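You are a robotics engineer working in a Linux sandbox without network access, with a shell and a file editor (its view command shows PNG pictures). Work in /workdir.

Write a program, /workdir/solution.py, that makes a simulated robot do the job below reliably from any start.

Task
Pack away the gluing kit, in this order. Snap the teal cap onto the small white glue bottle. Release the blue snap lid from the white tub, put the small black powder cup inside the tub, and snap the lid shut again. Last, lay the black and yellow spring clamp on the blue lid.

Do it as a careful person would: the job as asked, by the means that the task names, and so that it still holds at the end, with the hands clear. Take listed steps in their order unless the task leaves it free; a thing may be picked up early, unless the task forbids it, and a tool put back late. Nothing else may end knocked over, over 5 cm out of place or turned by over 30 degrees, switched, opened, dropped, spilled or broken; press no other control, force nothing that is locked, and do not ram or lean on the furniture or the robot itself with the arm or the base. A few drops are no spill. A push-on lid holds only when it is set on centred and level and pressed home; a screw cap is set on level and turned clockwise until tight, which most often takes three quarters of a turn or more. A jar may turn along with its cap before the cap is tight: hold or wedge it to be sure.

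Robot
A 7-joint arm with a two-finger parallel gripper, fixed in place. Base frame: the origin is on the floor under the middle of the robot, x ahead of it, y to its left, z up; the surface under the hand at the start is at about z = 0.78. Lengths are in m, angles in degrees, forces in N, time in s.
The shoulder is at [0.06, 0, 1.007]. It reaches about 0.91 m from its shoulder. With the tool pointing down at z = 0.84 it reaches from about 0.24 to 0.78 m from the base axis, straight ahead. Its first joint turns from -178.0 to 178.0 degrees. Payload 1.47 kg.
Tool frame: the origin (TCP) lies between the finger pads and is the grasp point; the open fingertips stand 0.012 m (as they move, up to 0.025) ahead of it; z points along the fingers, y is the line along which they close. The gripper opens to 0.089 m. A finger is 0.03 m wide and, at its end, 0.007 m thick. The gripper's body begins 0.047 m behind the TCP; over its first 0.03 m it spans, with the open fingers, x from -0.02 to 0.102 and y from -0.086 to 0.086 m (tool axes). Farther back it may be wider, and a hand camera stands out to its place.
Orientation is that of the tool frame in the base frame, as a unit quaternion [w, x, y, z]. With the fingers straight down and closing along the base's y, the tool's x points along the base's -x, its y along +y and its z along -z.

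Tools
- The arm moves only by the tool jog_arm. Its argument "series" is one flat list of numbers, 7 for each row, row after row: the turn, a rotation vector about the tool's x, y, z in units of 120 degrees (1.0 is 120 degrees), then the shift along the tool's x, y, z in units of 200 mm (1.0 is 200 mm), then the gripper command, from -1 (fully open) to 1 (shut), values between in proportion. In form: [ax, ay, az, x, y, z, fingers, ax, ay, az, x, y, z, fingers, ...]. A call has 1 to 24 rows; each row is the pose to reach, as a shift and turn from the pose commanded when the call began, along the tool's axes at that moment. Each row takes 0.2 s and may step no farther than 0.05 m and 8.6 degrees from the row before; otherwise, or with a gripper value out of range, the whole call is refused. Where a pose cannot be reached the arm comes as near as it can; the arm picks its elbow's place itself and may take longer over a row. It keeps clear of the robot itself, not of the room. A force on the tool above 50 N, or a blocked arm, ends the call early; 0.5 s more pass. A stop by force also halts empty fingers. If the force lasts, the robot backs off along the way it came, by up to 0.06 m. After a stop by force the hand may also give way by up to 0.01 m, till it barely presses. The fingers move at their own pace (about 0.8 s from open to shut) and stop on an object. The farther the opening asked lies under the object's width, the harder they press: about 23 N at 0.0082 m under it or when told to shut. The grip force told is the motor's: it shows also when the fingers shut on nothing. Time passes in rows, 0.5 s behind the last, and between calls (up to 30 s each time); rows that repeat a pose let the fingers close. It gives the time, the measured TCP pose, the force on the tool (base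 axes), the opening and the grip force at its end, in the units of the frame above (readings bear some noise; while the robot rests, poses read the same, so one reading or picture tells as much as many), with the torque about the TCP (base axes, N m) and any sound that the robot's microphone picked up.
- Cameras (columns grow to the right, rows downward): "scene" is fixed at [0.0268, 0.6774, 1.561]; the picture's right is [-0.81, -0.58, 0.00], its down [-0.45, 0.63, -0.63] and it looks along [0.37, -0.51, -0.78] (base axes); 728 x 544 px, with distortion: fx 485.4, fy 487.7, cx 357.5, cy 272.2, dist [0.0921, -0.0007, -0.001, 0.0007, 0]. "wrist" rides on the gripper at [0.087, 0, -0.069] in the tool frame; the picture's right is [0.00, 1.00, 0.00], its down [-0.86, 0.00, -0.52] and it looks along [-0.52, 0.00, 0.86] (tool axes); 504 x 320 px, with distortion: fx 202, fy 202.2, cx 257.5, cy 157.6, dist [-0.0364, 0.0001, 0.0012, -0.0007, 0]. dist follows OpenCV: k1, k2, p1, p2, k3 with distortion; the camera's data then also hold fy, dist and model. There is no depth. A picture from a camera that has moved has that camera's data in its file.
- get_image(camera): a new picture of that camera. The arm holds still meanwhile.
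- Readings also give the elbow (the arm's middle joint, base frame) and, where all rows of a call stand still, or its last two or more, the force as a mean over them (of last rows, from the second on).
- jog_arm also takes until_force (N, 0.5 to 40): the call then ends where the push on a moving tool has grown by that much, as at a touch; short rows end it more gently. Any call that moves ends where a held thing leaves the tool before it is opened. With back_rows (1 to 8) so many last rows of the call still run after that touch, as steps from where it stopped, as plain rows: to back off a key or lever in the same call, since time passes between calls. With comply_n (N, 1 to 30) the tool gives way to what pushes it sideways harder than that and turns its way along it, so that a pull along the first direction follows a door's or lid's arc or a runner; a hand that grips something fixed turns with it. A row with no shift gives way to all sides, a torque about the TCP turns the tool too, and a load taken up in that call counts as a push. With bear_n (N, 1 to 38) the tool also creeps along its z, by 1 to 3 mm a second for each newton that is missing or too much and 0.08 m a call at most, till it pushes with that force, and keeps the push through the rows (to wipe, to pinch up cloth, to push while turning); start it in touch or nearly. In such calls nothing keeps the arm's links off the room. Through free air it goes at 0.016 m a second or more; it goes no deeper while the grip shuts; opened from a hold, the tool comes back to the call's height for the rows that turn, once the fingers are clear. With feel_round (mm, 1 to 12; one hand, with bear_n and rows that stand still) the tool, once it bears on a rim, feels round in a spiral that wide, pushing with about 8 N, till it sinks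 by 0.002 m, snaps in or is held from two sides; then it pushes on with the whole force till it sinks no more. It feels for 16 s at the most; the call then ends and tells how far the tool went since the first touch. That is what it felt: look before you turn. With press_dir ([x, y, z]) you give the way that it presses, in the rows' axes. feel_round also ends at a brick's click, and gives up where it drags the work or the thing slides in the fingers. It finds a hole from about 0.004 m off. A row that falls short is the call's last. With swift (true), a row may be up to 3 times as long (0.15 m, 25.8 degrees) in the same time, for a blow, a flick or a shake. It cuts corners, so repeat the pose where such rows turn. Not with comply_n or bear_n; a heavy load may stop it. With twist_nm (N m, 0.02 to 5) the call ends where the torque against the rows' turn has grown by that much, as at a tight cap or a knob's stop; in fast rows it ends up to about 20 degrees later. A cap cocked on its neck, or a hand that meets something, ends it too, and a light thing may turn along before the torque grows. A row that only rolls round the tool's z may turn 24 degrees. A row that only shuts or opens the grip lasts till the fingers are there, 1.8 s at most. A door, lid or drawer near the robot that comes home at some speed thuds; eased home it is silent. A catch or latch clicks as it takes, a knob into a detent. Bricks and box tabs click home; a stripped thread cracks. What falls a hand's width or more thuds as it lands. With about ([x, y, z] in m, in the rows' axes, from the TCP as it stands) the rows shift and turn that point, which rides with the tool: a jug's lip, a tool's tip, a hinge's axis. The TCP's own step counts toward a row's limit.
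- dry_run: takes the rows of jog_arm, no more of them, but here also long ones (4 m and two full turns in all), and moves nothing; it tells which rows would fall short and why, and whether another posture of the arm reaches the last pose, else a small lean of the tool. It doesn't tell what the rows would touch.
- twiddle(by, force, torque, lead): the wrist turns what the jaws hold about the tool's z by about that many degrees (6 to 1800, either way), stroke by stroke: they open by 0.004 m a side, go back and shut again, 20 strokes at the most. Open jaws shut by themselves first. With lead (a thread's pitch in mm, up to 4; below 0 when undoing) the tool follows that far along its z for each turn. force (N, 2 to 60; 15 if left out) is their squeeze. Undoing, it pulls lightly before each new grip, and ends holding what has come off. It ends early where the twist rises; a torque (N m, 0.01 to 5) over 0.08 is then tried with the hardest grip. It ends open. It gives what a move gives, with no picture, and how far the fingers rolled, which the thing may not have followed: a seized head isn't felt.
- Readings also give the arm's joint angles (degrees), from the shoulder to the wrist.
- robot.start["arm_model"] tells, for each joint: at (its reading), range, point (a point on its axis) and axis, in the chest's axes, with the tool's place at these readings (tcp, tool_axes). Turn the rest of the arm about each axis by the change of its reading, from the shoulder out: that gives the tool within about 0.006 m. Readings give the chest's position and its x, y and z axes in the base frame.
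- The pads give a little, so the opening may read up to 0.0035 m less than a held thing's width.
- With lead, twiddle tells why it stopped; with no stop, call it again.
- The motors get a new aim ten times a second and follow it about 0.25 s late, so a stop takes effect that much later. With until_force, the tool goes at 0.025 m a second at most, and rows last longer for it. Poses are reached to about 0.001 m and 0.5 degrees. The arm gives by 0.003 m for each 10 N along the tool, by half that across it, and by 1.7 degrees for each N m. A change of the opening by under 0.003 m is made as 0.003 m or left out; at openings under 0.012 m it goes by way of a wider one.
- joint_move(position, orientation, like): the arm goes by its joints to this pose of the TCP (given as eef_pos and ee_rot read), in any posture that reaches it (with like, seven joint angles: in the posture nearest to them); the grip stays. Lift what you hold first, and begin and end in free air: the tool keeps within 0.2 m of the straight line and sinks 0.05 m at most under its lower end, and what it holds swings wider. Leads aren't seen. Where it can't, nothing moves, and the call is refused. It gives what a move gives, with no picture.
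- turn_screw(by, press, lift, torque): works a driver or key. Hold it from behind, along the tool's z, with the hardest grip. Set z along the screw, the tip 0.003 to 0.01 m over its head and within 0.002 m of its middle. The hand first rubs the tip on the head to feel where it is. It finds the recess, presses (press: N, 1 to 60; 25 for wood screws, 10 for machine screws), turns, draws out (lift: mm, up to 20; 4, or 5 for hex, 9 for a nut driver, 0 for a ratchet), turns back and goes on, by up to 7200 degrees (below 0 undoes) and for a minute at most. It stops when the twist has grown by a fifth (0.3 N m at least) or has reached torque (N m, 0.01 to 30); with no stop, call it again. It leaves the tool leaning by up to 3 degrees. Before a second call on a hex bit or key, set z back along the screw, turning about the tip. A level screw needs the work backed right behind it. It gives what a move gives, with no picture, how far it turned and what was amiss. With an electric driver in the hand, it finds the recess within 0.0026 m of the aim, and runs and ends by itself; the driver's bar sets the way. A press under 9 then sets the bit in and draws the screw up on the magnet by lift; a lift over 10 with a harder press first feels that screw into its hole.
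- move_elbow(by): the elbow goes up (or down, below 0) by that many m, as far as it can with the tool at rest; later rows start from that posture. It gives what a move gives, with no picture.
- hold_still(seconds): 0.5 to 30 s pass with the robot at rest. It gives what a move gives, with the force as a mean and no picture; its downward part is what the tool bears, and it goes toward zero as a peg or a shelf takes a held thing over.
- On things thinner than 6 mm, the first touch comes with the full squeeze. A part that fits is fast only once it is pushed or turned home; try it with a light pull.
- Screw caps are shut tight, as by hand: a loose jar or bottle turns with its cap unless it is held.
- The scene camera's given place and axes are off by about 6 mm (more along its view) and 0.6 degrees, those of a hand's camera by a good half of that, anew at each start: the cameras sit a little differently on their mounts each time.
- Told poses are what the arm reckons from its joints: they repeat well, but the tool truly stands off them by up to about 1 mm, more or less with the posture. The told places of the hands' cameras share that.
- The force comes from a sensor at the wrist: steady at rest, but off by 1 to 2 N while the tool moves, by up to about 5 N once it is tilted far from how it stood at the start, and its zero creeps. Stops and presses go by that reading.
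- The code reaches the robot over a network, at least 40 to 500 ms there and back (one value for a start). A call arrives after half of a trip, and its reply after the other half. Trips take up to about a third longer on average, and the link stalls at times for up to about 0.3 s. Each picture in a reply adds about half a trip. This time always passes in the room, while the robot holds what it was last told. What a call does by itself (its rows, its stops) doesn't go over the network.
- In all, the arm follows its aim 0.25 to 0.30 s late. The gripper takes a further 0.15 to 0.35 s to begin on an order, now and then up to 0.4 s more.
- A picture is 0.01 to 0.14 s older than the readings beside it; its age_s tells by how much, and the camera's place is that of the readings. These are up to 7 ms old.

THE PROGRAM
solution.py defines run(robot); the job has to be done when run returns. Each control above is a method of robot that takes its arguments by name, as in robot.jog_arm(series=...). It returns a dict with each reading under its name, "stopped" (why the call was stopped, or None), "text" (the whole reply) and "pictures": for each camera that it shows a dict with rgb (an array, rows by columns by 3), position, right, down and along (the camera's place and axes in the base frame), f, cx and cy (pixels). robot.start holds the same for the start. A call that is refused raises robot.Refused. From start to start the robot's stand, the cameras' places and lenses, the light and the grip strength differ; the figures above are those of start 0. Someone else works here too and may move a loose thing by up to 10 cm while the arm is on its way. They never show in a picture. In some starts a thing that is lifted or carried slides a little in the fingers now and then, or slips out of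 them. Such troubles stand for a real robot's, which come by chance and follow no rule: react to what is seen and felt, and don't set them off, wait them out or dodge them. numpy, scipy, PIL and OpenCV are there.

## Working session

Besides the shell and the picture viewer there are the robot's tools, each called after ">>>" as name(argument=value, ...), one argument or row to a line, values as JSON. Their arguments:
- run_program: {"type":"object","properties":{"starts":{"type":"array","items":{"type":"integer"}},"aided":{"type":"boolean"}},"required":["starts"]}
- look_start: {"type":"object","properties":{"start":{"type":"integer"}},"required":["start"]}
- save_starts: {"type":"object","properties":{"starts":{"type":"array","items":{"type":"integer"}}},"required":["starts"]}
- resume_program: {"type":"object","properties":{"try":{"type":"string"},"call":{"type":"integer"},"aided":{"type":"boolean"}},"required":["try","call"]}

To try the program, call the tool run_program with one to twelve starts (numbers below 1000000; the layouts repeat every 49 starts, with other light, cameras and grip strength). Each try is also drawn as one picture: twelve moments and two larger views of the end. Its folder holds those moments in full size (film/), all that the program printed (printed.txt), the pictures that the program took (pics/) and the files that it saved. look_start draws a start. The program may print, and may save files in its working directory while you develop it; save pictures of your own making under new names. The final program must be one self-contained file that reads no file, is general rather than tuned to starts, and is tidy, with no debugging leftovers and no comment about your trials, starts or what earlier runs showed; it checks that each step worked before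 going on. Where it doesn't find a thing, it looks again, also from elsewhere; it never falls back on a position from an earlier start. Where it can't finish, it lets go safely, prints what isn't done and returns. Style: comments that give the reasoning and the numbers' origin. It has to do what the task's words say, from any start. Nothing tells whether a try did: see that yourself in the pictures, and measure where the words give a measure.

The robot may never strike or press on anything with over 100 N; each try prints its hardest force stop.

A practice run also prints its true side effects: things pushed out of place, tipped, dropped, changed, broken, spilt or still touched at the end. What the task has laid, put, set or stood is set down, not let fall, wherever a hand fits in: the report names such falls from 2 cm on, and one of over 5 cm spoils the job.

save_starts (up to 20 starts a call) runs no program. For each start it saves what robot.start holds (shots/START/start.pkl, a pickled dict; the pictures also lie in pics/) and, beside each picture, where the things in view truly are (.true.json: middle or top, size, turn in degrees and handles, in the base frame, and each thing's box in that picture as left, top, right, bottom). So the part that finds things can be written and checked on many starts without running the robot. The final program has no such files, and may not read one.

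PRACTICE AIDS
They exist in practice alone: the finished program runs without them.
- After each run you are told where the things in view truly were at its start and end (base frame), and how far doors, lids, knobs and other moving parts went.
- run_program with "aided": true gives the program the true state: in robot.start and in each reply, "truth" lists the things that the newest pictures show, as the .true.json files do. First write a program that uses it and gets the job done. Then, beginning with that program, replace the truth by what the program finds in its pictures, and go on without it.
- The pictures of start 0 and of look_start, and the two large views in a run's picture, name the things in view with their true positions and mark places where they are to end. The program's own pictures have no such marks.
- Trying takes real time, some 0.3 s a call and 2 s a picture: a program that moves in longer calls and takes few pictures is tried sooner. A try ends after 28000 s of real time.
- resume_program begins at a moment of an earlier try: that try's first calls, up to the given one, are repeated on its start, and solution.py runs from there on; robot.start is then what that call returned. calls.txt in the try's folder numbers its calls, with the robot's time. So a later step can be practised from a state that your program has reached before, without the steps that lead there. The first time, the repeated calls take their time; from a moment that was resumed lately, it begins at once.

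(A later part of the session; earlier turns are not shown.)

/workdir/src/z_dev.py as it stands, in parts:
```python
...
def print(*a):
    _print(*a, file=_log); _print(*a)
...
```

```bash
cd /workdir && sed -n 820,1200p solution.py
```

```text
            pose, obstacles = self.poses[thing], self.obstacles(thing, *ignore)
            choices = sorted((yaws or self.any_yaw)(pose), key=lambda yaw: -self.room(obstacles, way(pose, yaw)))
            yaw = next((yaw for yaw in choices if arm.reaches(*way(pose, yaw)[-1])), None)
            if yaw is None:
                raise Setback(f"the {thing.name} is out of reach")
            self.travel(*way(pose, yaw)[0])
            view = self.look()
            pose = refine([*self.views[thing], view], thing, pose, thing.slack, reaches=(6, 3, 2))
            if view.confirms(thing, pose):
                break
        else:
            raise Setback(f"the {thing.name} doesn't stay put")
        self.poses[thing] = pose
        hover, *stances = way(pose, yaw)
        arm.move(*hover, within=0.001)
        self.way_out = arm.opening, hover[0]
        for stance in stances:
            arm.slide(*stance)

    def touch(self, z, tolerance, what):
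        """Feel straight down for something that has to be met with the TCP at this height."""
        if not self.arm.feel(at(self.arm.p, z - tolerance), step=0.002) or self.arm.p[2] > z + tolerance:
            raise Setback(what + " is not at the height it should be")

    def leave(self):
        """Let go, and take the hand back the way it came and up."""
        arm = self.arm
        opening, place = self.way_out
        if self.held:
            self.poses[self.held] = reframed(self.seat, arm.axes, arm.p)
            opening = self.hold.loose
            place = arm.p - heading(arm.yaw) * (0.014 if self.held is LID else 0)   # off the chord
        self.held, self.way_out = None, (opening, place)
        if opening != arm.opening:
            arm.grip(opening)
        if apart(place, arm.p) > 0.004:
            with suppress(Setback):         # as far as it goes
                arm.move(at(place, arm.p[2]), step=0.007)
        arm.rise(self.table + LOOK_HEIGHT, step=0.02)
        self.way_out = None

    # Handling

    def grasp(self, thing, hold, way, yaws=None, ignore=()):
        self.hold, self.arm.opening = hold, hold.loose
        self.approach(thing, way, yaws, ignore)
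        self.arm.grip(hold.firm)

    def lift(self, thing):
        arm = self.arm
        if thing is not CUP and not arm.pinching():
            raise Setback(f"the fingers got no hold of the {thing.name}")
        self.held, self.seat, self.home = thing, arm.in_hand(self.poses[thing]), (arm.p, arm.yaw, arm.pitch)
        self.way_out = None
        arm.rise(self.table + self.hold.carry, step=0.015)
        self.look()

    def level_pitch(self):
        """The pitch at which the held thing is upright."""
        axis = axes_of(self.seat)[:, 2]
        return np.degrees(np.arctan2(-axis[0], -axis[2]))

    def laying(self, place, level, yaw, lean=0):
        """The stance that holds the held thing over a place, its underside at a level above the
        table, upright or leaning toward the camera."""
        pitch = self.level_pitch() + lean
        return at(place, self.table + level) - attitude(yaw, pitch) @ self.seat[:3], yaw, pitch

    def set_down(self, level, tolerance):
        """Lower the held thing, and let go only if it comes to rest at that level."""
        self.touch(self.laying(self.arm.p, level, self.arm.yaw)[0][2], tolerance, "the " + self.held.name)
        self.leave()

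    def set_on(self, base, level, hover, tolerance, ignore=()):
        def way(pose, yaw):
            return [self.laying(pose, level + rise, yaw) for rise in (hover, tolerance + 0.004)]

        self.approach(base, way, self.flat_yaws if self.level_pitch() < -45 else None, ignore)
        self.set_down(level, tolerance)

    def point_at(self, thing, height, ignore=()):
        """Bring the shut fingertips over a thing's middle, to a height above the table."""
        self.arm.opening = 0
        self.approach(thing, lambda pose, yaw: [(at(pose, self.table + height + SHUT_TIP), yaw, 0)], ignore=ignore)

    def tap(self, thing, top, tolerance, ignore=()):
        self.point_at(thing, top + tolerance + 0.012, ignore)
        self.touch(self.table + top + SHUT_TIP, tolerance, "the top of the " + thing.name)

    def press_home(self, thing, top, base):
        self.tap(thing, top, 0.003, [base])
        self.arm.press()
        self.leave()
        if self.arm.sound != "snap":
            raise Setback(f"the {thing.name} didn't snap on")

    def release_lid(self):
        """Clasp the tub from the side just under the lid's rim, then raise the back of the hand:
        the fingers hold the tub down while their upper edges lever the rim up until it pops."""
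        arm = self.arm

        def way(pose, yaw):
            corner = at(pose, self.table + 0.0555) - heading(yaw) * 0.004     # of the fingertips
            p = corner - attitude(yaw, -78) @ [0.015, 0, 0.0145]
            return [(p + heading(yaw) * back, yaw, -78) for back in (0.075, 0)]

        arm.opening = WIDE
        self.approach(LID, way, self.flat_yaws, ignore=[TUB])
        arm.grip(0)
        if arm.width < 0.07:                # the tub is 80 mm wide there
            raise Setback("the fingers missed the tub")
        arm.lever(0, 6)
        for stroke in range(9):
            if arm.sound != "pop":
                arm.lever(2, max(6, 2 + 2 * stroke))
        if arm.sound != "pop":
            raise Setback("the lid didn't pop")
        arm.lever(8, 6)                     # so that the far side comes free, too
        self.leave()

    def pick_up_lid(self):
        """Come down beside the lid's middle, where it is narrower than the open hand, and push
        on until it is wedged in the jaws. At best its middle is then 23 mm from the TCP, and it
        can slide by 9 mm and still be held; where it only goes in to 26 mm, it tends to pop out."""
        def way(pose, yaw):
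            z = max(pose[2] + 0.012, self.table + 0.0145)
            return [(at(pose, z + rise) - heading(yaw) * back, yaw, 0)
                    for rise, back in ((0.04, 0.04), (0, 0.04), (0, 0.023))]

        self.grasp(LID, BY_CHORD, way, self.uphill_yaws, ignore=[TUB, CUP] if self.raised(LID) else [])
        self.poses[LID] = refine([self.look()], LID, self.poses[LID], (0.004, 0.004, 0, 0, 0, 0), reaches=(8, 4, 2))
        if not self.arm.pinching() or apart(self.poses[LID], self.arm.p) > 0.0255 + 0.0004 * self.tries:
            self.regrips += 1
            raise Setback("the lid doesn't sit deep enough in the jaws")
        self.lift(LID)

    def parking_stance(self, lean):
        """For the nearest free patch of table that the hand can come at from all sides. A table is
        convex, so a place between the things that stand on it is sure to be on it. A lid that
        leans gets its low edge 15 mm over the table, where that edge will be once it lies."""
        others = np.vstack([posed(thing.cloud, pose) for thing, pose in self.poses.items() if thing is not LID])
        hull = cv2.convexHull(np.float32(np.vstack([others, self.standing_marks()])[:, :2]))
        taken, obstacles = cKDTree(np.vstack([others, self.marks])[:, :2]), self.obstacles()
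        back, level = LID_RADIUS * (1 - np.cos(np.radians(lean))), LID_RADIUS * abs(np.sin(np.radians(lean))) + 0.015
        choices = []
        for radius in (0.125, 0.15, 0.18, 0.21):
            for turn in range(0, 360, 15):
                place = self.poses[TUB][:3] + heading(turn) * radius
                gap = min(taken.query(place[:2])[0] - LID_RADIUS, cv2.pointPolygonTest(hull, tuple(place[:2]), True),
                          0.65 - apart(place, SHOULDER))
                for yaw in self.flat_yaws(place) if self.level_pitch() + lean < -45 else self.any_yaw(place)[:5]:
                    stance = self.laying(place - heading(yaw) * back, level, yaw, lean)
                    choices.append((min(gap, self.room(obstacles, [stance])), stance))
        for gap, (p, yaw, pitch) in sorted(choices, key=lambda choice: -choice[0]):
            if gap > 0 and all(self.arm.reaches(p + heading(yaw) * ahead, yaw, pitch) for ahead in {0, 3 * back}):
                return p, yaw, pitch
        raise Setback("there is no room to put the lid down")

    def park_lid(self):
        self.travel(*self.parking_stance(0))
        self.way_out = self.arm.opening, self.arm.p
        self.set_down(0, 0.007)

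    def pick_up_leaning_lid(self):
        """From above, until the fingertips are 8 mm short of its middle, as in the usual grip."""
        def way(pose, yaw):
            tilt = np.radians(tilt_of(pose))
            slope = heading(uphill(pose)) * np.cos(tilt) + UP * np.sin(tilt)
            p = posed([0, 0, 0.005], pose) + slope * (0.008 + 0.005 / np.tan(tilt)) + UP * tip_length(WIDE)
            return [(p + slope * back + UP * rise, yaw, 0) for rise, back in ((0.03, 0.02), (0, 0.02), (0, 0))]

        self.grasp(LID, BY_CHORD, way, self.uphill_yaws, ignore=[TUB])
        self.lift(LID)

    def tip_lid_over(self, pitch):
        """Stand the held lid on its edge and draw the hand along. The edge stays where it is, so the
        lid turns between the pads until it is sure to sink onto the side that the hand goes to."""
        arm = self.arm
        if pitch:                           # the wrist goes flat only from its plain posture
            self.travel(at(arm.p, self.table + LOOK_HEIGHT), azimuth(arm.p) + 180, 0)
        self.travel(*self.parking_stance(pitch - self.level_pitch()))
        arm.feel(arm.p - UP * 0.02, step=0.002)
        ahead = heading(arm.yaw)
        self.poses[LID] = upright(at(arm.p + ahead * 0.03, self.table))
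        self.held, self.way_out = None, (WIDE, arm.p + ahead * 0.06)
        with suppress(Slip):
            arm.bear_down([(STILL, ahead * 0.002 * row) for row in range(20)], 5)
        for _ in range(5):                  # it may stick between the open pads; a squeeze works it loose
            arm.grip(WIDE)
            arm.move(arm.p + ahead * 0.012)
            arm.grip(0)
            if not arm.pinching():
                break
        self.leave()

    def right_lid(self):
        """A lid that fell may lean on something or lie on its back. See to it that it lies on the
        tub, or flat on the table with its top up. On its back it is hollow, which a touch tells."""
        self.locate(LID)
        if self.raised(LID):
            return
        if tilt_of(self.poses[LID]) > 30:
            self.pick_up_leaning_lid()
            self.tip_lid_over(0)
        elif tilt_of(self.poses[LID]) > 6:
            self.pick_up_lid()
            self.park_lid()
        for _ in range(3):
            self.point_at(LID, 0.025)
            top_up = self.arm.feel(at(self.arm.p, self.table + 0.006 + SHUT_TIP), step=0.002)
            self.leave()
            if top_up:
                return
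            self.pick_up_lid()
            self.tip_lid_over(-80)
        raise Setback("the lid lies on its back")

    # The steps. Each can be begun anew from wherever a setback has left things.

    def find_kit(self):
        """Find the lid, feel the table's height on it, calibrate the camera on its rim, and
        then find the other things and whatever else is in the way."""
        arm = self.arm
        self.mount[:], self.table, self.poses = 0, ROUGH_TABLE, {}
        scene = View(self.robot.get_image(camera="scene")["pictures"]["scene"], np.zeros(6))
        if not self.tries and self.spot([scene], LID, at(SHOULDER, 0) + heading(self.middle) * 0.4, 0.6):
            self.middle = azimuth(self.poses[LID])
        views = self.survey()
        self.lost = [LID]
        self.find(views)
        if abs(azimuth(self.poses[LID]) - self.middle) > 20:
            self.middle = azimuth(self.poses[LID])
            views = self.survey()
        self.marks = relief(views, self.table)

        self.tap(LID, LID_TOP, 0.02)
        self.table = arm.p[2] - SHUT_TIP - LID_TOP
        self.leave()
        lid, close = upright(at(self.poses[LID], self.table + LID_SEAT)), []
        for turn, height, side in ((60, 0.13, 0.03), (140, 0.18, 0.03), (220, 0.13, -0.03), (300, 0.18, -0.03)):
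            yaw = azimuth(lid) + turn
            self.travel(at(lid, self.table + height) + heading(yaw) * 0.045 + heading(yaw + 90) * side, yaw, 0)
            close.append(self.look())
        # The mount is off by some 4 mm and 0.35 degrees. The far views join in once it is roughly known.
        slack = (0.01, 0.01, 0, 0, 0, 0), (0.004, 0.004, 0.004, 0.006, 0.006, 0.006)
        lid = refine(close, LID, lid, *slack, reaches=(16, 8, 4))
        lid = refine(close + views, LID, lid, *slack)
        if min(view.likeness(LID, lid, STILL[None])[0, 0] for view in close) < 0.3:
            raise Setback("the views of the lid don't agree")

        self.poses = {LID: lid, TUB: upright(at(lid, self.table))}
        self.lost = [CAP, BOTTLE, CUP, CLAMP]
        self.find(views)
        self.mark_others(views)

    def cap_bottle(self):
        """Take the cap by its upper half; if it lies, across its middle with the top toward the
        camera, so that raising the camera stands it up."""
        def way(pose, yaw):
            p = at(posed([0, 0, 0.018], pose), pose[2] + (0.038 if tilt_of(pose) < 60 else 0.02))
            return [(p + UP * rise, yaw, 0) for rise in (0.037, 0)]

        def yaws(pose):
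            return self.any_yaw(pose) if tilt_of(pose) < 60 else [uphill(pose)]

        if self.arm.sound != "snap":
            self.locate(BOTTLE)
            self.grasp(CAP, BY_SIDES, way, yaws, ignore=[BOTTLE] if self.raised(CAP) else [])
            self.lift(CAP)
            self.set_on(BOTTLE, CAP_SEAT, hover=0.027, tolerance=0.004)
            self.press_home(CAP, CAP_TOP, BOTTLE)

    def open_tub(self):
        if self.tries:
            self.right_lid()
            if not self.raised(LID):
                return
        if self.arm.sound != "pop":
            self.release_lid()
        self.pick_up_lid()
        self.poses[TUB] = upright(at(self.poses[LID], self.table))
        self.park_lid()

    def stow_cup(self):
        def way(pose, yaw):     # the fingertips go 11 mm into the cup and stay above the powder
            return [(at(pose, self.table + z), yaw, 0) for z in (0.09, 0.0445)]

        if self.cup_in_tub() and self.tries:
            return
        self.grasp(CUP, FROM_INSIDE, way)
        self.lift(CUP)
        self.set_on(TUB, TUB_FLOOR, hover=0.072, tolerance=0.004)
        if not self.cup_in_tub():
            raise Setback("the powder cup is not in the tub")

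    def shut_tub(self):
        """The lid has only 1 mm of play over the rim. So its near edge is dipped 3 mm behind the
        rim and pushed forward, which draws the light tub into line. The push goes on while the far
        edge comes down, so that all of the play is on that side."""
        def way(pose, yaw):
            return [self.laying(pose[:3] + heading(yaw) * ahead, level, yaw, lean) for ahead, level, lean in
                    ((-0.004, 0.085, 8), (-0.004, 0.0725, 8), (0.001, 0.0725, 8), (0.005, 0.0665, 0))]

        if self.arm.sound != "snap":
            if self.tries:
                self.right_lid()
            self.pick_up_lid()
            self.approach(TUB, way, ignore=[CUP])
            self.set_down(LID_SEAT + LID_LOOSE, 0.003)
            self.press_home(LID, LID_TOP + LID_LOOSE, TUB)

    def lay_clamp(self):
        """Take the clamp across its arms, 20 mm ahead of its middle, where they are parallel. If
        that fails twice, take one arm behind the pivot, where each is splayed by 13 degrees."""
        hold, splays = (BY_BOTH_ARMS, [0]) if self.tries % 4 < 2 else (BY_ONE_ARM, [-13, 13])

        def yaws(pose):
            along = [bearing(axes_of(pose)[:, 0]) + splay + back for splay in splays for back in (0, 180)]
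            return sorted(along, key=lambda yaw: heading(yaw) @ heading(azimuth(pose)))

        def way(pose, yaw):
            x, y, _ = heading(yaw) @ axes_of(pose)
            spot = (0.02, 0) if hold is BY_BOTH_ARMS else (-0.027, -0.027 * np.sign(x * y))
            return [(posed([*spot, z], pose), yaw, 0) for z in (0.075, 0.026)]

        self.grasp(CLAMP, hold, way, yaws, ignore=[LID, TUB, CUP] if self.raised(CLAMP) else [])
        self.lift(CLAMP)
        self.set_on(LID, LID_TOP, hover=0.02, tolerance=0.01, ignore=[TUB, CUP])
        if not self.clamp_on_lid():
            raise Setback("the spring clamp doesn't lie on the lid")

    def withdraw(self):
        self.arm.opening = WIDE
        self.arm.rise(self.table + 0.25, pitch=0)

    # Setbacks

    def clear_hand(self):
        """Put what is still held back where it came from, and get away from the things."""
        arm = self.arm
        if self.held:
            p, yaw, pitch = self.home
            arm.rise(self.table + self.hold.carry, step=0.015)
            self.travel(p + UP * 0.025, yaw, pitch)
            arm.feel(p - UP * 0.008)
            self.way_out = arm.opening, p
        if self.way_out:
            self.leave()

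    def attempt(self, step):
        """Try a step until it works; tells whether it did."""
        for self.tries in range(TRIES):
            try:
                self.clear_hand()
                if step not in (self.find_kit, self.withdraw) and (self.lost or self.tries % 3 == 2):
                    self.look_round()
                step()
                return True
            except (Setback, self.robot.Refused) as setback:
                print("Setback:", setback)
                if isinstance(setback, Slip) and self.held:
                    self.poses[self.held] = upright(at(reframed(self.seat, self.arm.axes, self.arm.p), self.table))
                    self.held, self.way_out = None, (self.arm.opening, self.arm.p)
        return False


def run(robot):
    job = Job(robot)
    steps = [(job.find_kit, "find the kit"),
             (job.cap_bottle, "snap the cap onto the bottle"),
             (job.open_tub, "release the lid and take it off"),
             (job.stow_cup, "put the powder cup into the tub"),
             (job.shut_tub, "snap the lid shut"),
             (job.lay_clamp, "lay the clamp on the lid")]
    while steps and job.attempt(steps[0][0]):
        steps.pop(0)
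    job.attempt(job.withdraw)
    print("Not done: " + "; ".join(what for _, what in steps) if steps else "The gluing kit is packed away.")
```

>>> run_program(
  starts=[84,85,86,87,88,89,90,91,92,93,94,95],
)

```text
start 84: the program ran to its end; ended at 405 s after 255 calls; force stops 0; side effects: none; picture: runs/065_start84/film.png
truly, at the start (base frame, m): instant glue bottle middle [0.643, 0.134, 0.823], turned -45.0 degrees; soda tub middle [0.403, 0.262, 0.815], turned -45.0 degrees; small powder cup middle [0.509, 0.368, 0.796], turned -45.0 degrees; spring clamp middle [0.25, 0.531, 0.792], turned -45.0 degrees; tub lid middle [0.403, 0.262, 0.848], turned -45.0 degrees; glue cap middle [0.573, 0.064, 0.794], turned -45.0 degrees
truly, at the end (base frame, m): instant glue bottle middle [0.644, 0.133, 0.823], turned -45.0 degrees; soda tub middle [0.399, 0.261, 0.815], turned -44.0 degrees; spring clamp middle [0.415, 0.246, 0.865], turned -134.0 degrees; tub lid middle [0.399, 0.261, 0.848], turned -70.0 degrees; pipe lamp body middle [0.459, 0.543, 0.836], turned -69.0 degrees; glue cap middle [0.644, 0.133, 0.86], turned -23.0 degrees
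The gluing kit is packed away.

start 85: the program ran to its end; ended at 449 s after 252 calls; force stops 0; side effects: none; picture: runs/065_start85/film.png
truly, at the start (base frame, m): instant glue bottle middle [0.679, 0.099, 0.823], turned -45.0 degrees; soda tub middle [0.438, 0.226, 0.815], turned -45.0 degrees; small powder cup middle [0.544, 0.333, 0.796], turned -45.0 degrees; spring clamp middle [0.285, 0.495, 0.792], turned -45.0 degrees; tub lid middle [0.438, 0.226, 0.848], turned -45.0 degrees; glue cap middle [0.608, 0.029, 0.794], turned -45.0 degrees
truly, at the end (base frame, m): instant glue bottle middle [0.68, 0.098, 0.823], turned -45.0 degrees; soda tub middle [0.433, 0.226, 0.815], turned -46.0 degrees; spring clamp middle [0.442, 0.205, 0.865], turned -157.0 degrees; tub lid middle [0.433, 0.226, 0.848], turned -69.0 degrees; glue cap middle [0.68, 0.098, 0.86], turned -46.0 degrees; pipe lamp body middle [0.494, 0.508, 0.836], turned -69.0 degrees; teaspoon middle [0.774, 0.188, 0.787], turned 37.0 degrees
truly, parts that move: test lamp switch turns from -12 (shut) to 12 (open) degrees: -12 at the start, -12 to -12 on the way, -12 at the end
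The gluing kit is packed away.

start 86: the program ran to its end; ended at 434 s after 251 calls; force stops 0; side effects: none; picture: runs/065_start86/film.png
truly, at the start (base frame, m): instant glue bottle middle [0.643, 0.134, 0.823], turned -45.0 degrees; soda tub middle [0.403, 0.262, 0.815], turned -45.0 degrees; small powder cup middle [0.509, 0.368, 0.796], turned -45.0 degrees; spring clamp middle [0.25, 0.531, 0.792], turned -45.0 degrees; tub lid middle [0.403, 0.262, 0.848], turned -45.0 degrees; pipe lamp body middle [0.459, 0.543, 0.836], turned -69.0 degrees; glue cap middle [0.573, 0.064, 0.794], turned -45.0 degrees; teaspoon middle [0.739, 0.223, 0.787], turned 37.0 degrees
truly, at the end (base frame, m): instant glue bottle middle [0.645, 0.135, 0.823], turned -45.0 degrees; soda tub middle [0.398, 0.259, 0.815], turned -45.0 degrees; spring clamp middle [0.413, 0.244, 0.865], turned -135.0 degrees; tub lid middle [0.398, 0.259, 0.848], turned -45.0 degrees; pipe lamp body middle [0.459, 0.543, 0.836], turned -69.0 degrees; glue cap middle [0.645, 0.135, 0.86], turned -27.0 degrees
truly, parts that move: test lamp switch turns from -12 (shut) to 12 (open) degrees: -12 at the start, -12 to -12 on the way, -12 at the end
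The gluing kit is packed away.

start 87: the program ran to its end; ended at 410 s after 270 calls; force stops 0; side effects: none; picture: runs/065_start87/film.png
truly, at the start (base frame, m): instant glue bottle middle [0.679, 0.099, 0.823], turned -45.0 degrees; soda tub middle [0.438, 0.226, 0.815], turned -45.0 degrees; small powder cup middle [0.544, 0.332, 0.796], turned -45.0 degrees; spring clamp middle [0.285, 0.495, 0.792], turned -45.0 degrees; tub lid middle [0.438, 0.226, 0.848], turned -45.0 degrees; marked pipe middle [0.276, 0.672, 0.848], turned -45.0 degrees; pipe lamp body middle [0.494, 0.508, 0.836], turned -69.0 degrees; pipe cradle middle [0.276, 0.672, 0.798], turned -45.0 degrees; bracket box middle [0.4, 0.725, 0.8], turned -37.0 degrees
truly, at the end (base frame, m): instant glue bottle middle [0.68, 0.099, 0.823], turned -45.0 degrees; soda tub middle [0.432, 0.223, 0.815], turned -44.0 degrees; spring clamp middle [0.441, 0.203, 0.865], turned -157.0 degrees; tub lid middle [0.432, 0.223, 0.848], turned -42.0 degrees; glue cap middle [0.68, 0.099, 0.86], turned -48.0 degrees; pipe lamp body middle [0.494, 0.508, 0.836], turned -69.0 degrees; teaspoon middle [0.774, 0.187, 0.787], turned 37.0 degrees
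The gluing kit is packed away.

start 88: the program ran to its end; ended at 494 s after 273 calls; force stops 0; side effects: none; picture: runs/065_start88/film.png
truly, at the start (base frame, m): instant glue bottle middle [0.679, 0.099, 0.823], turned -45.0 degrees; soda tub middle [0.438, 0.226, 0.815], turned -45.0 degrees; small powder cup middle [0.544, 0.332, 0.796], turned -45.0 degrees; spring clamp middle [0.285, 0.495, 0.792], turned -45.0 degrees; tub lid middle [0.438, 0.226, 0.848], turned -45.0 degrees; pipe lamp body middle [0.494, 0.508, 0.836], turned -69.0 degrees
truly, at the end (base frame, m): instant glue bottle middle [0.68, 0.099, 0.823], turned -45.0 degrees; soda tub middle [0.434, 0.226, 0.815], turned -44.0 degrees; spring clamp middle [0.455, 0.219, 0.865], turned -112.0 degrees; tub lid middle [0.434, 0.226, 0.848], turned -88.0 degrees; pipe lamp body middle [0.494, 0.508, 0.836], turned -69.0 degrees; glue cap middle [0.68, 0.099, 0.86], turned -45.0 degrees
Setback: the held thing slipped out of the fingers
The gluing kit is packed away.

start 89: the program ran to its end; ended at 376 s after 258 calls; force stops 0; side effects: none; picture: runs/065_start89/film.png
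truly, at the start (base frame, m): instant glue bottle middle [0.679, 0.099, 0.823], turned -45.0 degrees; soda tub middle [0.438, 0.226, 0.815], turned -45.0 degrees; small powder cup middle [0.544, 0.333, 0.796], turned -45.0 degrees; spring clamp middle [0.285, 0.495, 0.792], turned -45.0 degrees; tub lid middle [0.438, 0.226, 0.848], turned -45.0 degrees; glue cap middle [0.608, 0.029, 0.794], turned -45.0 degrees
truly, at the end (base frame, m): instant glue bottle middle [0.68, 0.098, 0.823], turned -45.0 degrees; soda tub middle [0.434, 0.227, 0.815], turned -44.0 degrees; spring clamp middle [0.444, 0.207, 0.865], turned -157.0 degrees; tub lid middle [0.434, 0.227, 0.848], turned -44.0 degrees; glue cap middle [0.68, 0.098, 0.86], turned -52.0 degrees; pipe lamp body middle [0.494, 0.508, 0.836], turned -69.0 degrees
The gluing kit is packed away.

start 90: the program ran to its end; ended at 379 s after 258 calls; force stops 0; side effects: none; picture: runs/065_start90/film.png
truly, at the start (base frame, m): instant glue bottle middle [0.679, 0.099, 0.823], turned -45.0 degrees; soda tub middle [0.438, 0.226, 0.815], turned -45.0 degrees; small powder cup middle [0.544, 0.333, 0.796], turned -45.0 degrees; spring clamp middle [0.285, 0.495, 0.792], turned -45.0 degrees; tub lid middle [0.438, 0.226, 0.848], turned -45.0 degrees; pipe lamp body middle [0.494, 0.508, 0.836], turned -69.0 degrees
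truly, at the end (base frame, m): instant glue bottle middle [0.679, 0.098, 0.823], turned -45.0 degrees; soda tub middle [0.431, 0.226, 0.815], turned -45.0 degrees; spring clamp middle [0.439, 0.207, 0.865], turned -158.0 degrees; tub lid middle [0.431, 0.226, 0.848], turned -45.0 degrees; glue cap middle [0.679, 0.098, 0.86], turned -45.0 degrees; pipe lamp body middle [0.494, 0.508, 0.836], turned -69.0 degrees; teaspoon middle [0.774, 0.188, 0.787], turned 37.0 degrees
truly, parts that move: test lamp switch turns from -12 (shut) to 12 (open) degrees: -12 at the start, -12 to -12 on the way, -12 at the end
The gluing kit is packed away.

start 91: the program ran to its end; ended at 498 s after 279 calls; force stops 0; side effects: none; picture: runs/065_start91/film.png
truly, at the start (base frame, m): instant glue bottle middle [0.679, 0.099, 0.823], turned -45.0 degrees; soda tub middle [0.438, 0.226, 0.815], turned -45.0 degrees; small powder cup middle [0.544, 0.333, 0.796], turned -45.0 degrees; spring clamp middle [0.285, 0.495, 0.792], turned -45.0 degrees; tub lid middle [0.438, 0.226, 0.848], turned -45.0 degrees; glue cap middle [0.608, 0.029, 0.794], turned -45.0 degrees; teaspoon middle [0.774, 0.188, 0.787], turned 37.0 degrees
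truly, at the end (base frame, m): instant glue bottle middle [0.682, 0.099, 0.823], turned -45.0 degrees; soda tub middle [0.432, 0.226, 0.815], turned -43.0 degrees; spring clamp middle [0.453, 0.22, 0.865], turned -113.0 degrees; tub lid middle [0.432, 0.226, 0.848], turned -66.0 degrees; pipe lamp body middle [0.494, 0.508, 0.836], turned -69.0 degrees; glue cap middle [0.682, 0.099, 0.86], turned -50.0 degrees
Setback: the held thing slipped out of the fingers
The gluing kit is packed away.

start 92: the program ran to its end; ended at 446 s after 288 calls; force stops 0; side effects: none; picture: runs/065_start92/film.png
truly, at the start (base frame, m): instant glue bottle middle [0.679, 0.099, 0.823], turned -45.0 degrees; soda tub middle [0.438, 0.226, 0.815], turned -45.0 degrees; small powder cup middle [0.544, 0.333, 0.796], turned -45.0 degrees; spring clamp middle [0.285, 0.495, 0.792], turned -45.0 degrees; tub lid middle [0.438, 0.226, 0.848], turned -45.0 degrees; glue cap middle [0.608, 0.029, 0.794], turned -45.0 degrees
truly, at the end (base frame, m): instant glue bottle middle [0.679, 0.098, 0.823], turned -45.0 degrees; soda tub middle [0.436, 0.227, 0.815], turned -46.0 degrees; spring clamp middle [0.446, 0.208, 0.865], turned -157.0 degrees; tub lid middle [0.436, 0.227, 0.848], turned -114.0 degrees; glue cap middle [0.679, 0.098, 0.86], turned -45.0 degrees; pipe lamp body middle [0.494, 0.508, 0.836], turned -69.0 degrees; teaspoon middle [0.774, 0.188, 0.787], turned 37.0 degrees
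Setback: the lid didn't pop
The gluing kit is packed away.

start 93: the program ran to its end; ended at 519 s after 287 calls; force stops 0; side effects: none; picture: runs/065_start93/film.png
truly, at the start (base frame, m): instant glue bottle middle [0.679, 0.099, 0.823], turned -45.0 degrees; soda tub middle [0.438, 0.226, 0.815], turned -45.0 degrees; small powder cup middle [0.544, 0.333, 0.796], turned -45.0 degrees; spring clamp middle [0.285, 0.495, 0.792], turned -45.0 degrees; tub lid middle [0.438, 0.226, 0.848], turned -45.0 degrees; glue cap middle [0.608, 0.029, 0.794], turned -45.0 degrees
truly, at the end (base frame, m): soda tub middle [0.429, 0.225, 0.815], turned -45.0 degrees; spring clamp middle [0.444, 0.209, 0.865], turned -146.0 degrees; tub lid middle [0.429, 0.225, 0.848], turned 12.0 degrees; pipe lamp body middle [0.494, 0.508, 0.836], turned -69.0 degrees
truly, parts that move: kitchen scale tare button slides from 0 (shut) to 2 (open) mm: -0 at the start, -0 to -0 on the way, -0 at the end
Setback: the lid doesn't sit deep enough in the jaws
The gluing kit is packed away.

start 94: the program ran to its end; ended at 462 s after 277 calls; force stops 0; side effects: none; picture: runs/065_start94/film.png
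truly, at the start (base frame, m): instant glue bottle middle [0.679, 0.099, 0.823], turned -45.0 degrees; soda tub middle [0.438, 0.226, 0.815], turned -45.0 degrees; small powder cup middle [0.544, 0.333, 0.796], turned -45.0 degrees; spring clamp middle [0.285, 0.495, 0.792], turned -45.0 degrees; tub lid middle [0.438, 0.226, 0.848], turned -45.0 degrees; marked pipe middle [0.276, 0.672, 0.848], turned -45.0 degrees
truly, at the end (base frame, m): instant glue bottle middle [0.679, 0.1, 0.823], turned -45.0 degrees; soda tub middle [0.433, 0.226, 0.815], turned -44.0 degrees; spring clamp middle [0.444, 0.208, 0.865], turned -146.0 degrees; tub lid middle [0.433, 0.226, 0.848], turned 56.0 degrees; pipe lamp body middle [0.494, 0.508, 0.836], turned -69.0 degrees; glue cap middle [0.679, 0.1, 0.86], turned -43.0 degrees
truly, parts that move: test lamp switch turns from -12 (shut) to 12 (open) degrees: -12 at the start, -12 to -12 on the way, -12 at the end
Setback: the lid doesn't sit deep enough in the jaws
The gluing kit is packed away.

start 95: the program ran to its end; ended at 514 s after 305 calls; force stops 0; side effects: none; picture: runs/065_start95/film.png
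truly, at the start (base frame, m): instant glue bottle middle [0.679, 0.099, 0.823], turned -45.0 degrees; soda tub middle [0.438, 0.226, 0.815], turned -45.0 degrees; small powder cup middle [0.544, 0.332, 0.796], turned -45.0 degrees; spring clamp middle [0.285, 0.495, 0.792], turned -45.0 degrees; tub lid middle [0.438, 0.226, 0.848], turned -45.0 degrees; pipe lamp body middle [0.494, 0.508, 0.836], turned -69.0 degrees; marked pipe middle [0.276, 0.672, 0.848], turned -45.0 degrees; pipe cradle middle [0.276, 0.672, 0.798], turned -45.0 degrees
truly, at the end (base frame, m): instant glue bottle middle [0.68, 0.098, 0.823], turned -45.0 degrees; soda tub middle [0.433, 0.225, 0.815], turned -44.0 degrees; spring clamp middle [0.453, 0.217, 0.865], turned -113.0 degrees; tub lid middle [0.433, 0.225, 0.848], turned -41.0 degrees; pipe lamp body middle [0.494, 0.508, 0.836], turned -69.0 degrees; glue cap middle [0.68, 0.098, 0.86], turned -42.0 degrees
Setback: the blue lid doesn't stay put
The gluing kit is packed away.
```

View /workdir/runs/065_start93/film.png

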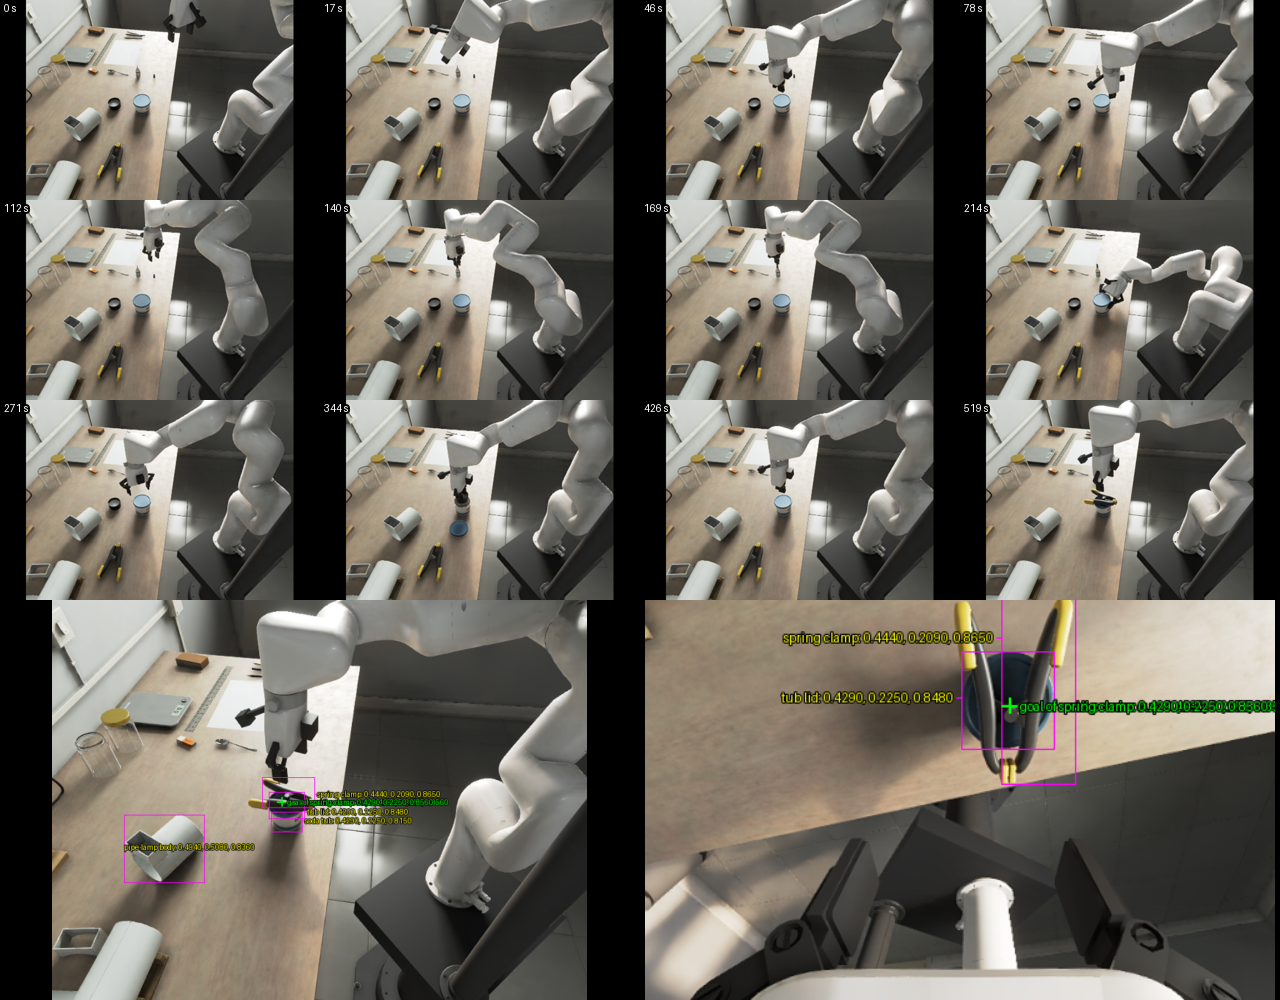

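View /workdir/runs/065_start88/film.png

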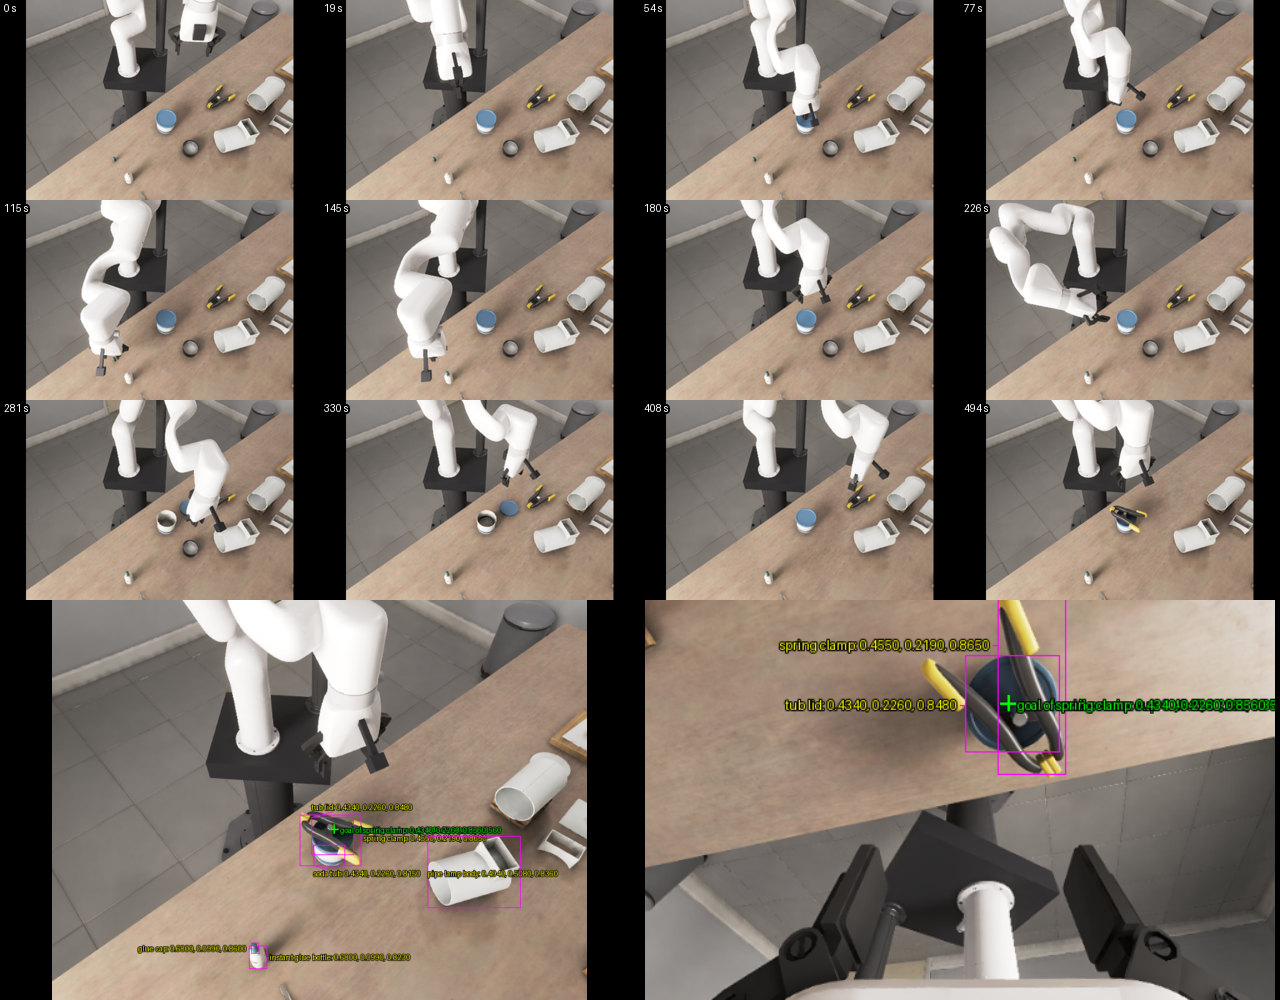

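```bash
cd /workdir; ls runs/065_start93 runs/065_start93/film; for s in 84 85 86 87 88 89 90 91 92 93 94 95; do echo "== $s"; cat runs/065_start$s/printed.txt | head -20; done; head -30 runs/065_start88/calls.txt
```

```text
runs/065_start93:
calls.txt
film
film.png
pics
printed.txt
solution.py

runs/065_start93/film:
00_0s.png
01_17s.png
02_46s.png
03_78s.png
04_112s.png
05_140s.png
06_169s.png
07_214s.png
08_271s.png
09_344s.png
10_426s.png
11_519s.png
== 84
The gluing kit is packed away.
== 85
The gluing kit is packed away.
== 86
The gluing kit is packed away.
== 87
The gluing kit is packed away.
== 88
Setback: the held thing slipped out of the fingers
The gluing kit is packed away.
== 89
The gluing kit is packed away.
== 90
The gluing kit is packed away.
== 91
Setback: the held thing slipped out of the fingers
The gluing kit is packed away.
== 92
Setback: the lid didn't pop
The gluing kit is packed away.
== 93
Setback: the lid doesn't sit deep enough in the jaws
The gluing kit is packed away.
== 94
Setback: the lid doesn't sit deep enough in the jaws
The gluing kit is packed away.
== 95
Setback: the blue lid doesn't stay put
The gluing kit is packed away.
1 0.2 s get_image
2 6.7 s joint_move
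3 8.8 s jog_arm
4 9.2 s get_image
5 11.2 s jog_arm
6 11.7 s get_image
7 13.7 s jog_arm
8 14.1 s get_image
9 16.2 s jog_arm
10 16.5 s get_image
11 18.6 s jog_arm
12 19.0 s get_image
13 21.1 s jog_arm
14 21.4 s get_image
15 23.5 s jog_arm
16 23.9 s get_image
17 33.2 s jog_arm
18 40.0 s jog_arm
19 40.4 s get_image
20 42.2 s jog_arm
21 42.6 s get_image
22 43.9 s dry_run
23 45.4 s jog_arm
24 47.9 s jog_arm
25 48.3 s get_image
26 49.8 s jog_arm
27 54.3 s jog_arm
28 55.7 s jog_arm
29 57.6 s jog_arm
30 61.8 s jog_arm
```

```bash
cd /workdir && python - <<'E'
from PIL import Image
import glob
a=Image.open('runs/065_start93/film/07_214s.png'); print(a.size)
b=Image.open('runs/065_start93/film/03_78s.png')
W=Image.new('RGB',(1200,500))
W.paste(Image.open('runs/065_start93/film/01_17s.png').crop((260,140,420,273)).resize((600,500),Image.LANCZOS),(0,0))
W.paste(a.crop((260,140,420,273)).resize((600,500),Image.LANCZOS),(600,0))
W.save('/tmp/z93.png')
E
ls runs/065_start88/pics | wc -l; ls runs/065_start88/pics | tail -50 | tr '\n' ' '; echo; sed -n 215,275p runs/065_start88/calls.txt | tr '\n' ';'; echo; sed -n 215,280p runs/065_start91/calls.txt | tr '\n' ';'
```

```text
(640, 400)
132
192_wrist.json 192_wrist.png 203_wrist.json 203_wrist.png 205_wrist.json 205_wrist.png 207_wrist.json 207_wrist.png 210_wrist.json 210_wrist.png 214_wrist.json 214_wrist.png 222_wrist.json 222_wrist.png 224_wrist.json 224_wrist.png 228_wrist.json 228_wrist.png 241_wrist.json 241_wrist.png 243_wrist.json 243_wrist.png 248_wrist.json 248_wrist.png 260_wrist.json 260_wrist.png 262_wrist.json 262_wrist.png 266_wrist.json 266_wrist.png 273_wrist.json 273_wrist.png 278_wrist.json 278_wrist.png 280_wrist.json 280_wrist.png 284_wrist.json 284_wrist.png 291_wrist.json 291_wrist.png 294_wrist.json 294_wrist.png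 296_wrist.json 296_wrist.png 300_wrist.json 300_wrist.png 310_wrist.json 310_wrist.png 312_wrist.json 312_wrist.png 
215 392.9 s jog_arm;216 394.9 s jog_arm;217 396.9 s jog_arm;218 398.8 s jog_arm;219 400.7 s jog_arm;220 403.5 s jog_arm;221 405.4 s jog_arm;222 407.9 s jog_arm;223 408.4 s get_image;224 410.3 s jog_arm;225 410.7 s get_image;226 411.4 s dry_run;227 414.5 s jog_arm;228 419.0 s jog_arm;229 419.5 s get_image;230 421.0 s jog_arm;231 424.7 s jog_arm;232 427.1 s jog_arm;233 428.6 s jog_arm;234 431.1 s jog_arm;235 431.6 s get_image;236 432.3 s dry_run;237 435.6 s jog_arm;238 437.1 s jog_arm;239 438.6 s jog_arm;240 439.0 s get_image;241 440.8 s jog_arm;242 441.1 s get_image;243 441.8 s dry_run;244 444.1 s jog_arm;245 448.6 s jog_arm;246 449.0 s get_image;247 450.5 s jog_arm;248 454.2 s jog_arm;249 456.5 s jog_arm;250 458.0 s jog_arm;251 460.5 s jog_arm;252 460.9 s get_image;253 462.4 s jog_arm;254 465.2 s jog_arm;255 465.6 s get_image;256 468.4 s jog_arm;257 468.7 s get_image;258 470.0 s dry_run;259 472.1 s jog_arm;260 473.9 s jog_arm;261 474.3 s get_image;262 475.9 s jog_arm;263 477.4 s jog_arm;264 480.1 s jog_arm;265 481.5 s jog_arm;266 483.1 s jog_arm;267 484.7 s jog_arm;268 486.6 s jog_arm;269 489.0 s jog_arm;270 489.4 s get_image;271 491.1 s jog_arm;272 491.6 s get_image;273 493.6 s jog_arm;
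215 386.9 s jog_arm;216 387.2 s get_image;217 388.8 s jog_arm;218 391.6 s jog_arm;219 392.9 s jog_arm;220 394.8 s jog_arm;221 396.7 s jog_arm;222 398.6 s jog_arm;223 400.4 s jog_arm;224 402.4 s jog_arm;225 404.2 s jog_arm;226 407.0 s jog_arm;227 408.8 s jog_arm;228 411.4 s jog_arm;229 411.8 s get_image;230 413.4 s jog_arm;231 413.8 s get_image;232 414.4 s dry_run;233 417.5 s jog_arm;234 422.0 s jog_arm;235 422.3 s get_image;236 423.8 s jog_arm;237 425.1 s jog_arm;238 428.8 s jog_arm;239 431.0 s jog_arm;240 432.5 s jog_arm;241 434.4 s jog_arm;242 436.3 s jog_arm;243 439.4 s jog_arm;244 439.8 s get_image;245 441.5 s jog_arm;246 441.8 s get_image;247 442.4 s dry_run;248 445.5 s jog_arm;249 450.0 s jog_arm;250 450.3 s get_image;251 451.8 s jog_arm;252 453.1 s jog_arm;253 456.8 s jog_arm;254 458.8 s jog_arm;255 460.4 s jog_arm;256 462.8 s jog_arm;257 463.2 s get_image;258 464.7 s jog_arm;259 468.6 s jog_arm;260 468.9 s get_image;261 471.7 s jog_arm;262 472.1 s get_image;263 473.3 s dry_run;264 475.4 s jog_arm;265 477.1 s jog_arm;266 478.4 s jog_arm;267 478.7 s get_image;268 480.3 s jog_arm;269 481.8 s jog_arm;270 484.8 s jog_arm;271 486.3 s jog_arm;272 488.0 s jog_arm;273 489.5 s jog_arm;274 491.4 s jog_arm;275 493.4 s jog_arm;276 493.8 s get_image;277 495.4 s jog_arm;278 495.7 s get_image;279 497.7 s jog_arm;
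```

View /tmp/z93.png

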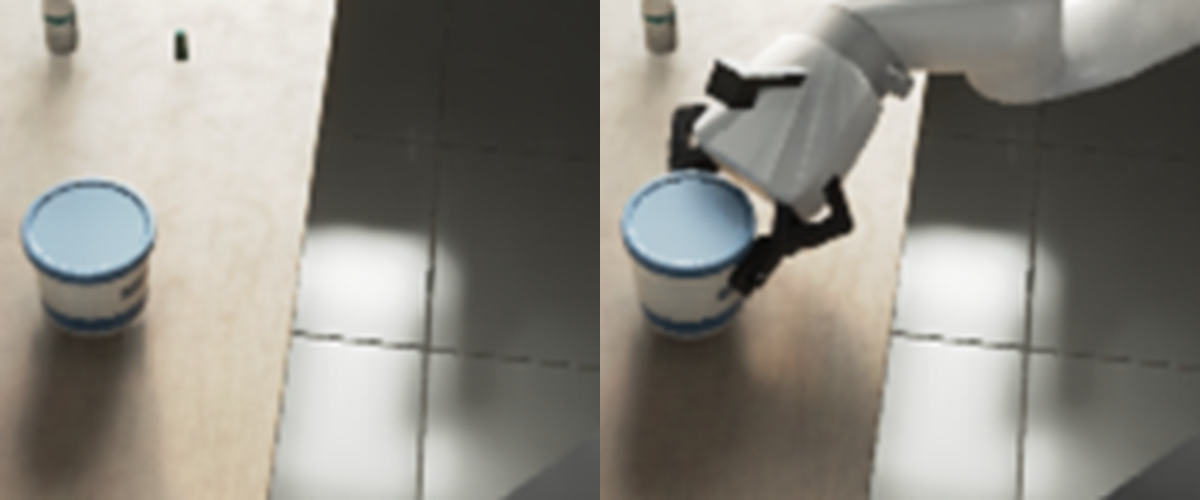

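View /workdir/runs/065_start91/film.png

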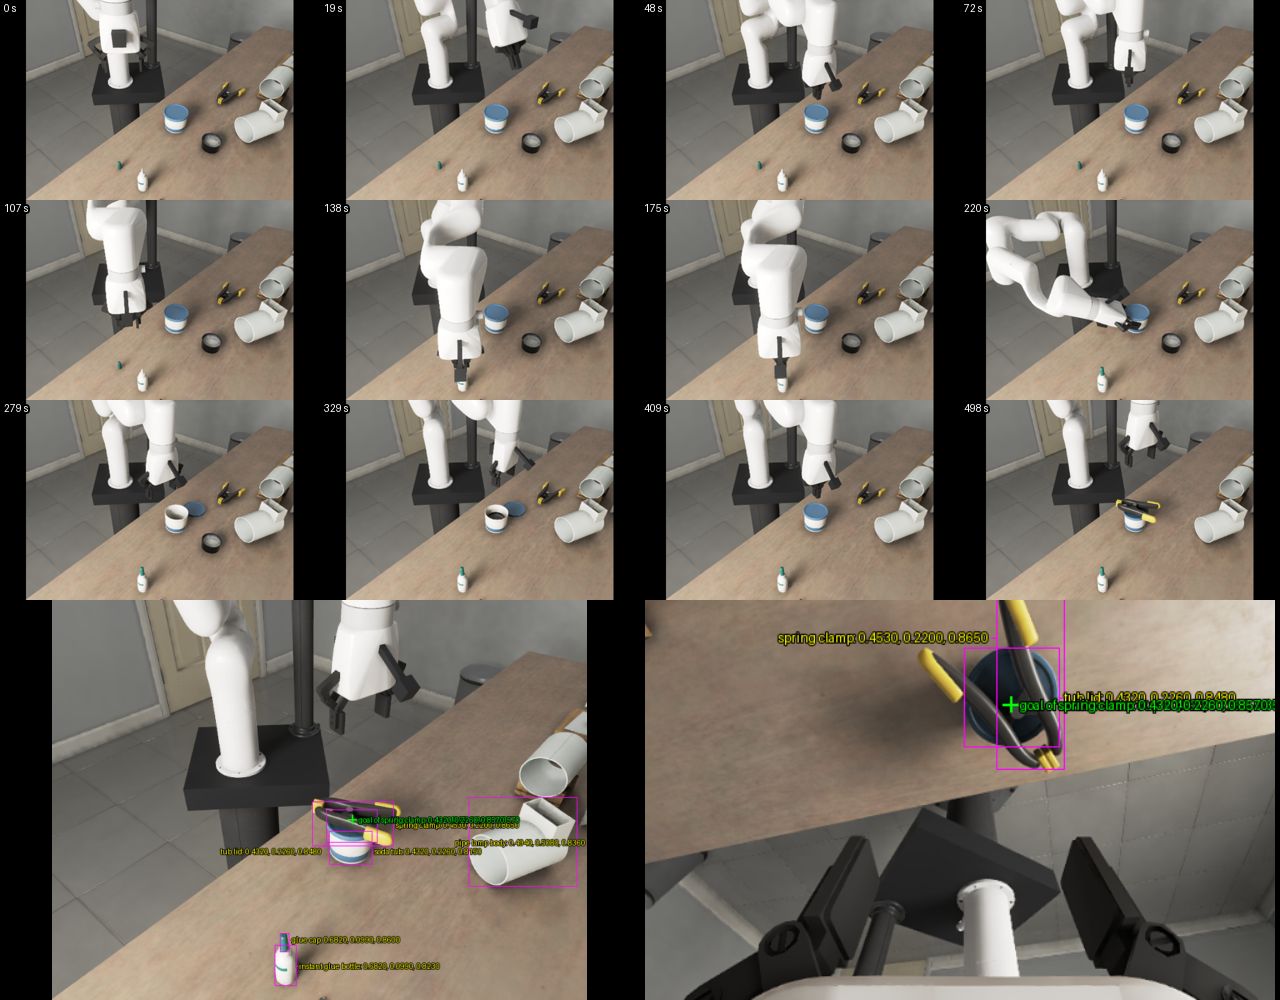

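```bash
cd /workdir && python - <<'E'
from PIL import Image, ImageDraw
import glob
W=Image.new('RGB',(1512,1100))
for i,f in enumerate(['01_17s','07_214s']):
    W.paste(Image.open(f'runs/065_start93/film/{f}.png').crop((240,110,340,200)).resize((500,450),Image.LANCZOS),(i*504,0))
d=ImageDraw.Draw(W)
for r,s in enumerate((88,91)):
    fs=sorted(glob.glob(f'runs/065_start{s}/pics/*_wrist.png'))[-14:]
    print([f.split('/')[-1] for f in fs])
    for i,f in enumerate(fs[0:12]):
        im=Image.open(f).resize((252,160))
        x,y=(i%6)*252,455+r*322+(i//6)*160
        W.paste(im,(x,y)); d.text((x+3,y+3),f"{s}:{f.split('/')[-1][:3]}",fill='red')
W.save('/tmp/z93.png')
E
```

```text
['248_wrist.png', '260_wrist.png', '262_wrist.png', '266_wrist.png', '273_wrist.png', '278_wrist.png', '280_wrist.png', '284_wrist.png', '291_wrist.png', '294_wrist.png', '296_wrist.png', '300_wrist.png', '310_wrist.png', '312_wrist.png']
['247_wrist.png', '252_wrist.png', '266_wrist.png', '268_wrist.png', '272_wrist.png', '282_wrist.png', '284_wrist.png', '288_wrist.png', '296_wrist.png', '299_wrist.png', '301_wrist.png', '306_wrist.png', '316_wrist.png', '318_wrist.png']
```

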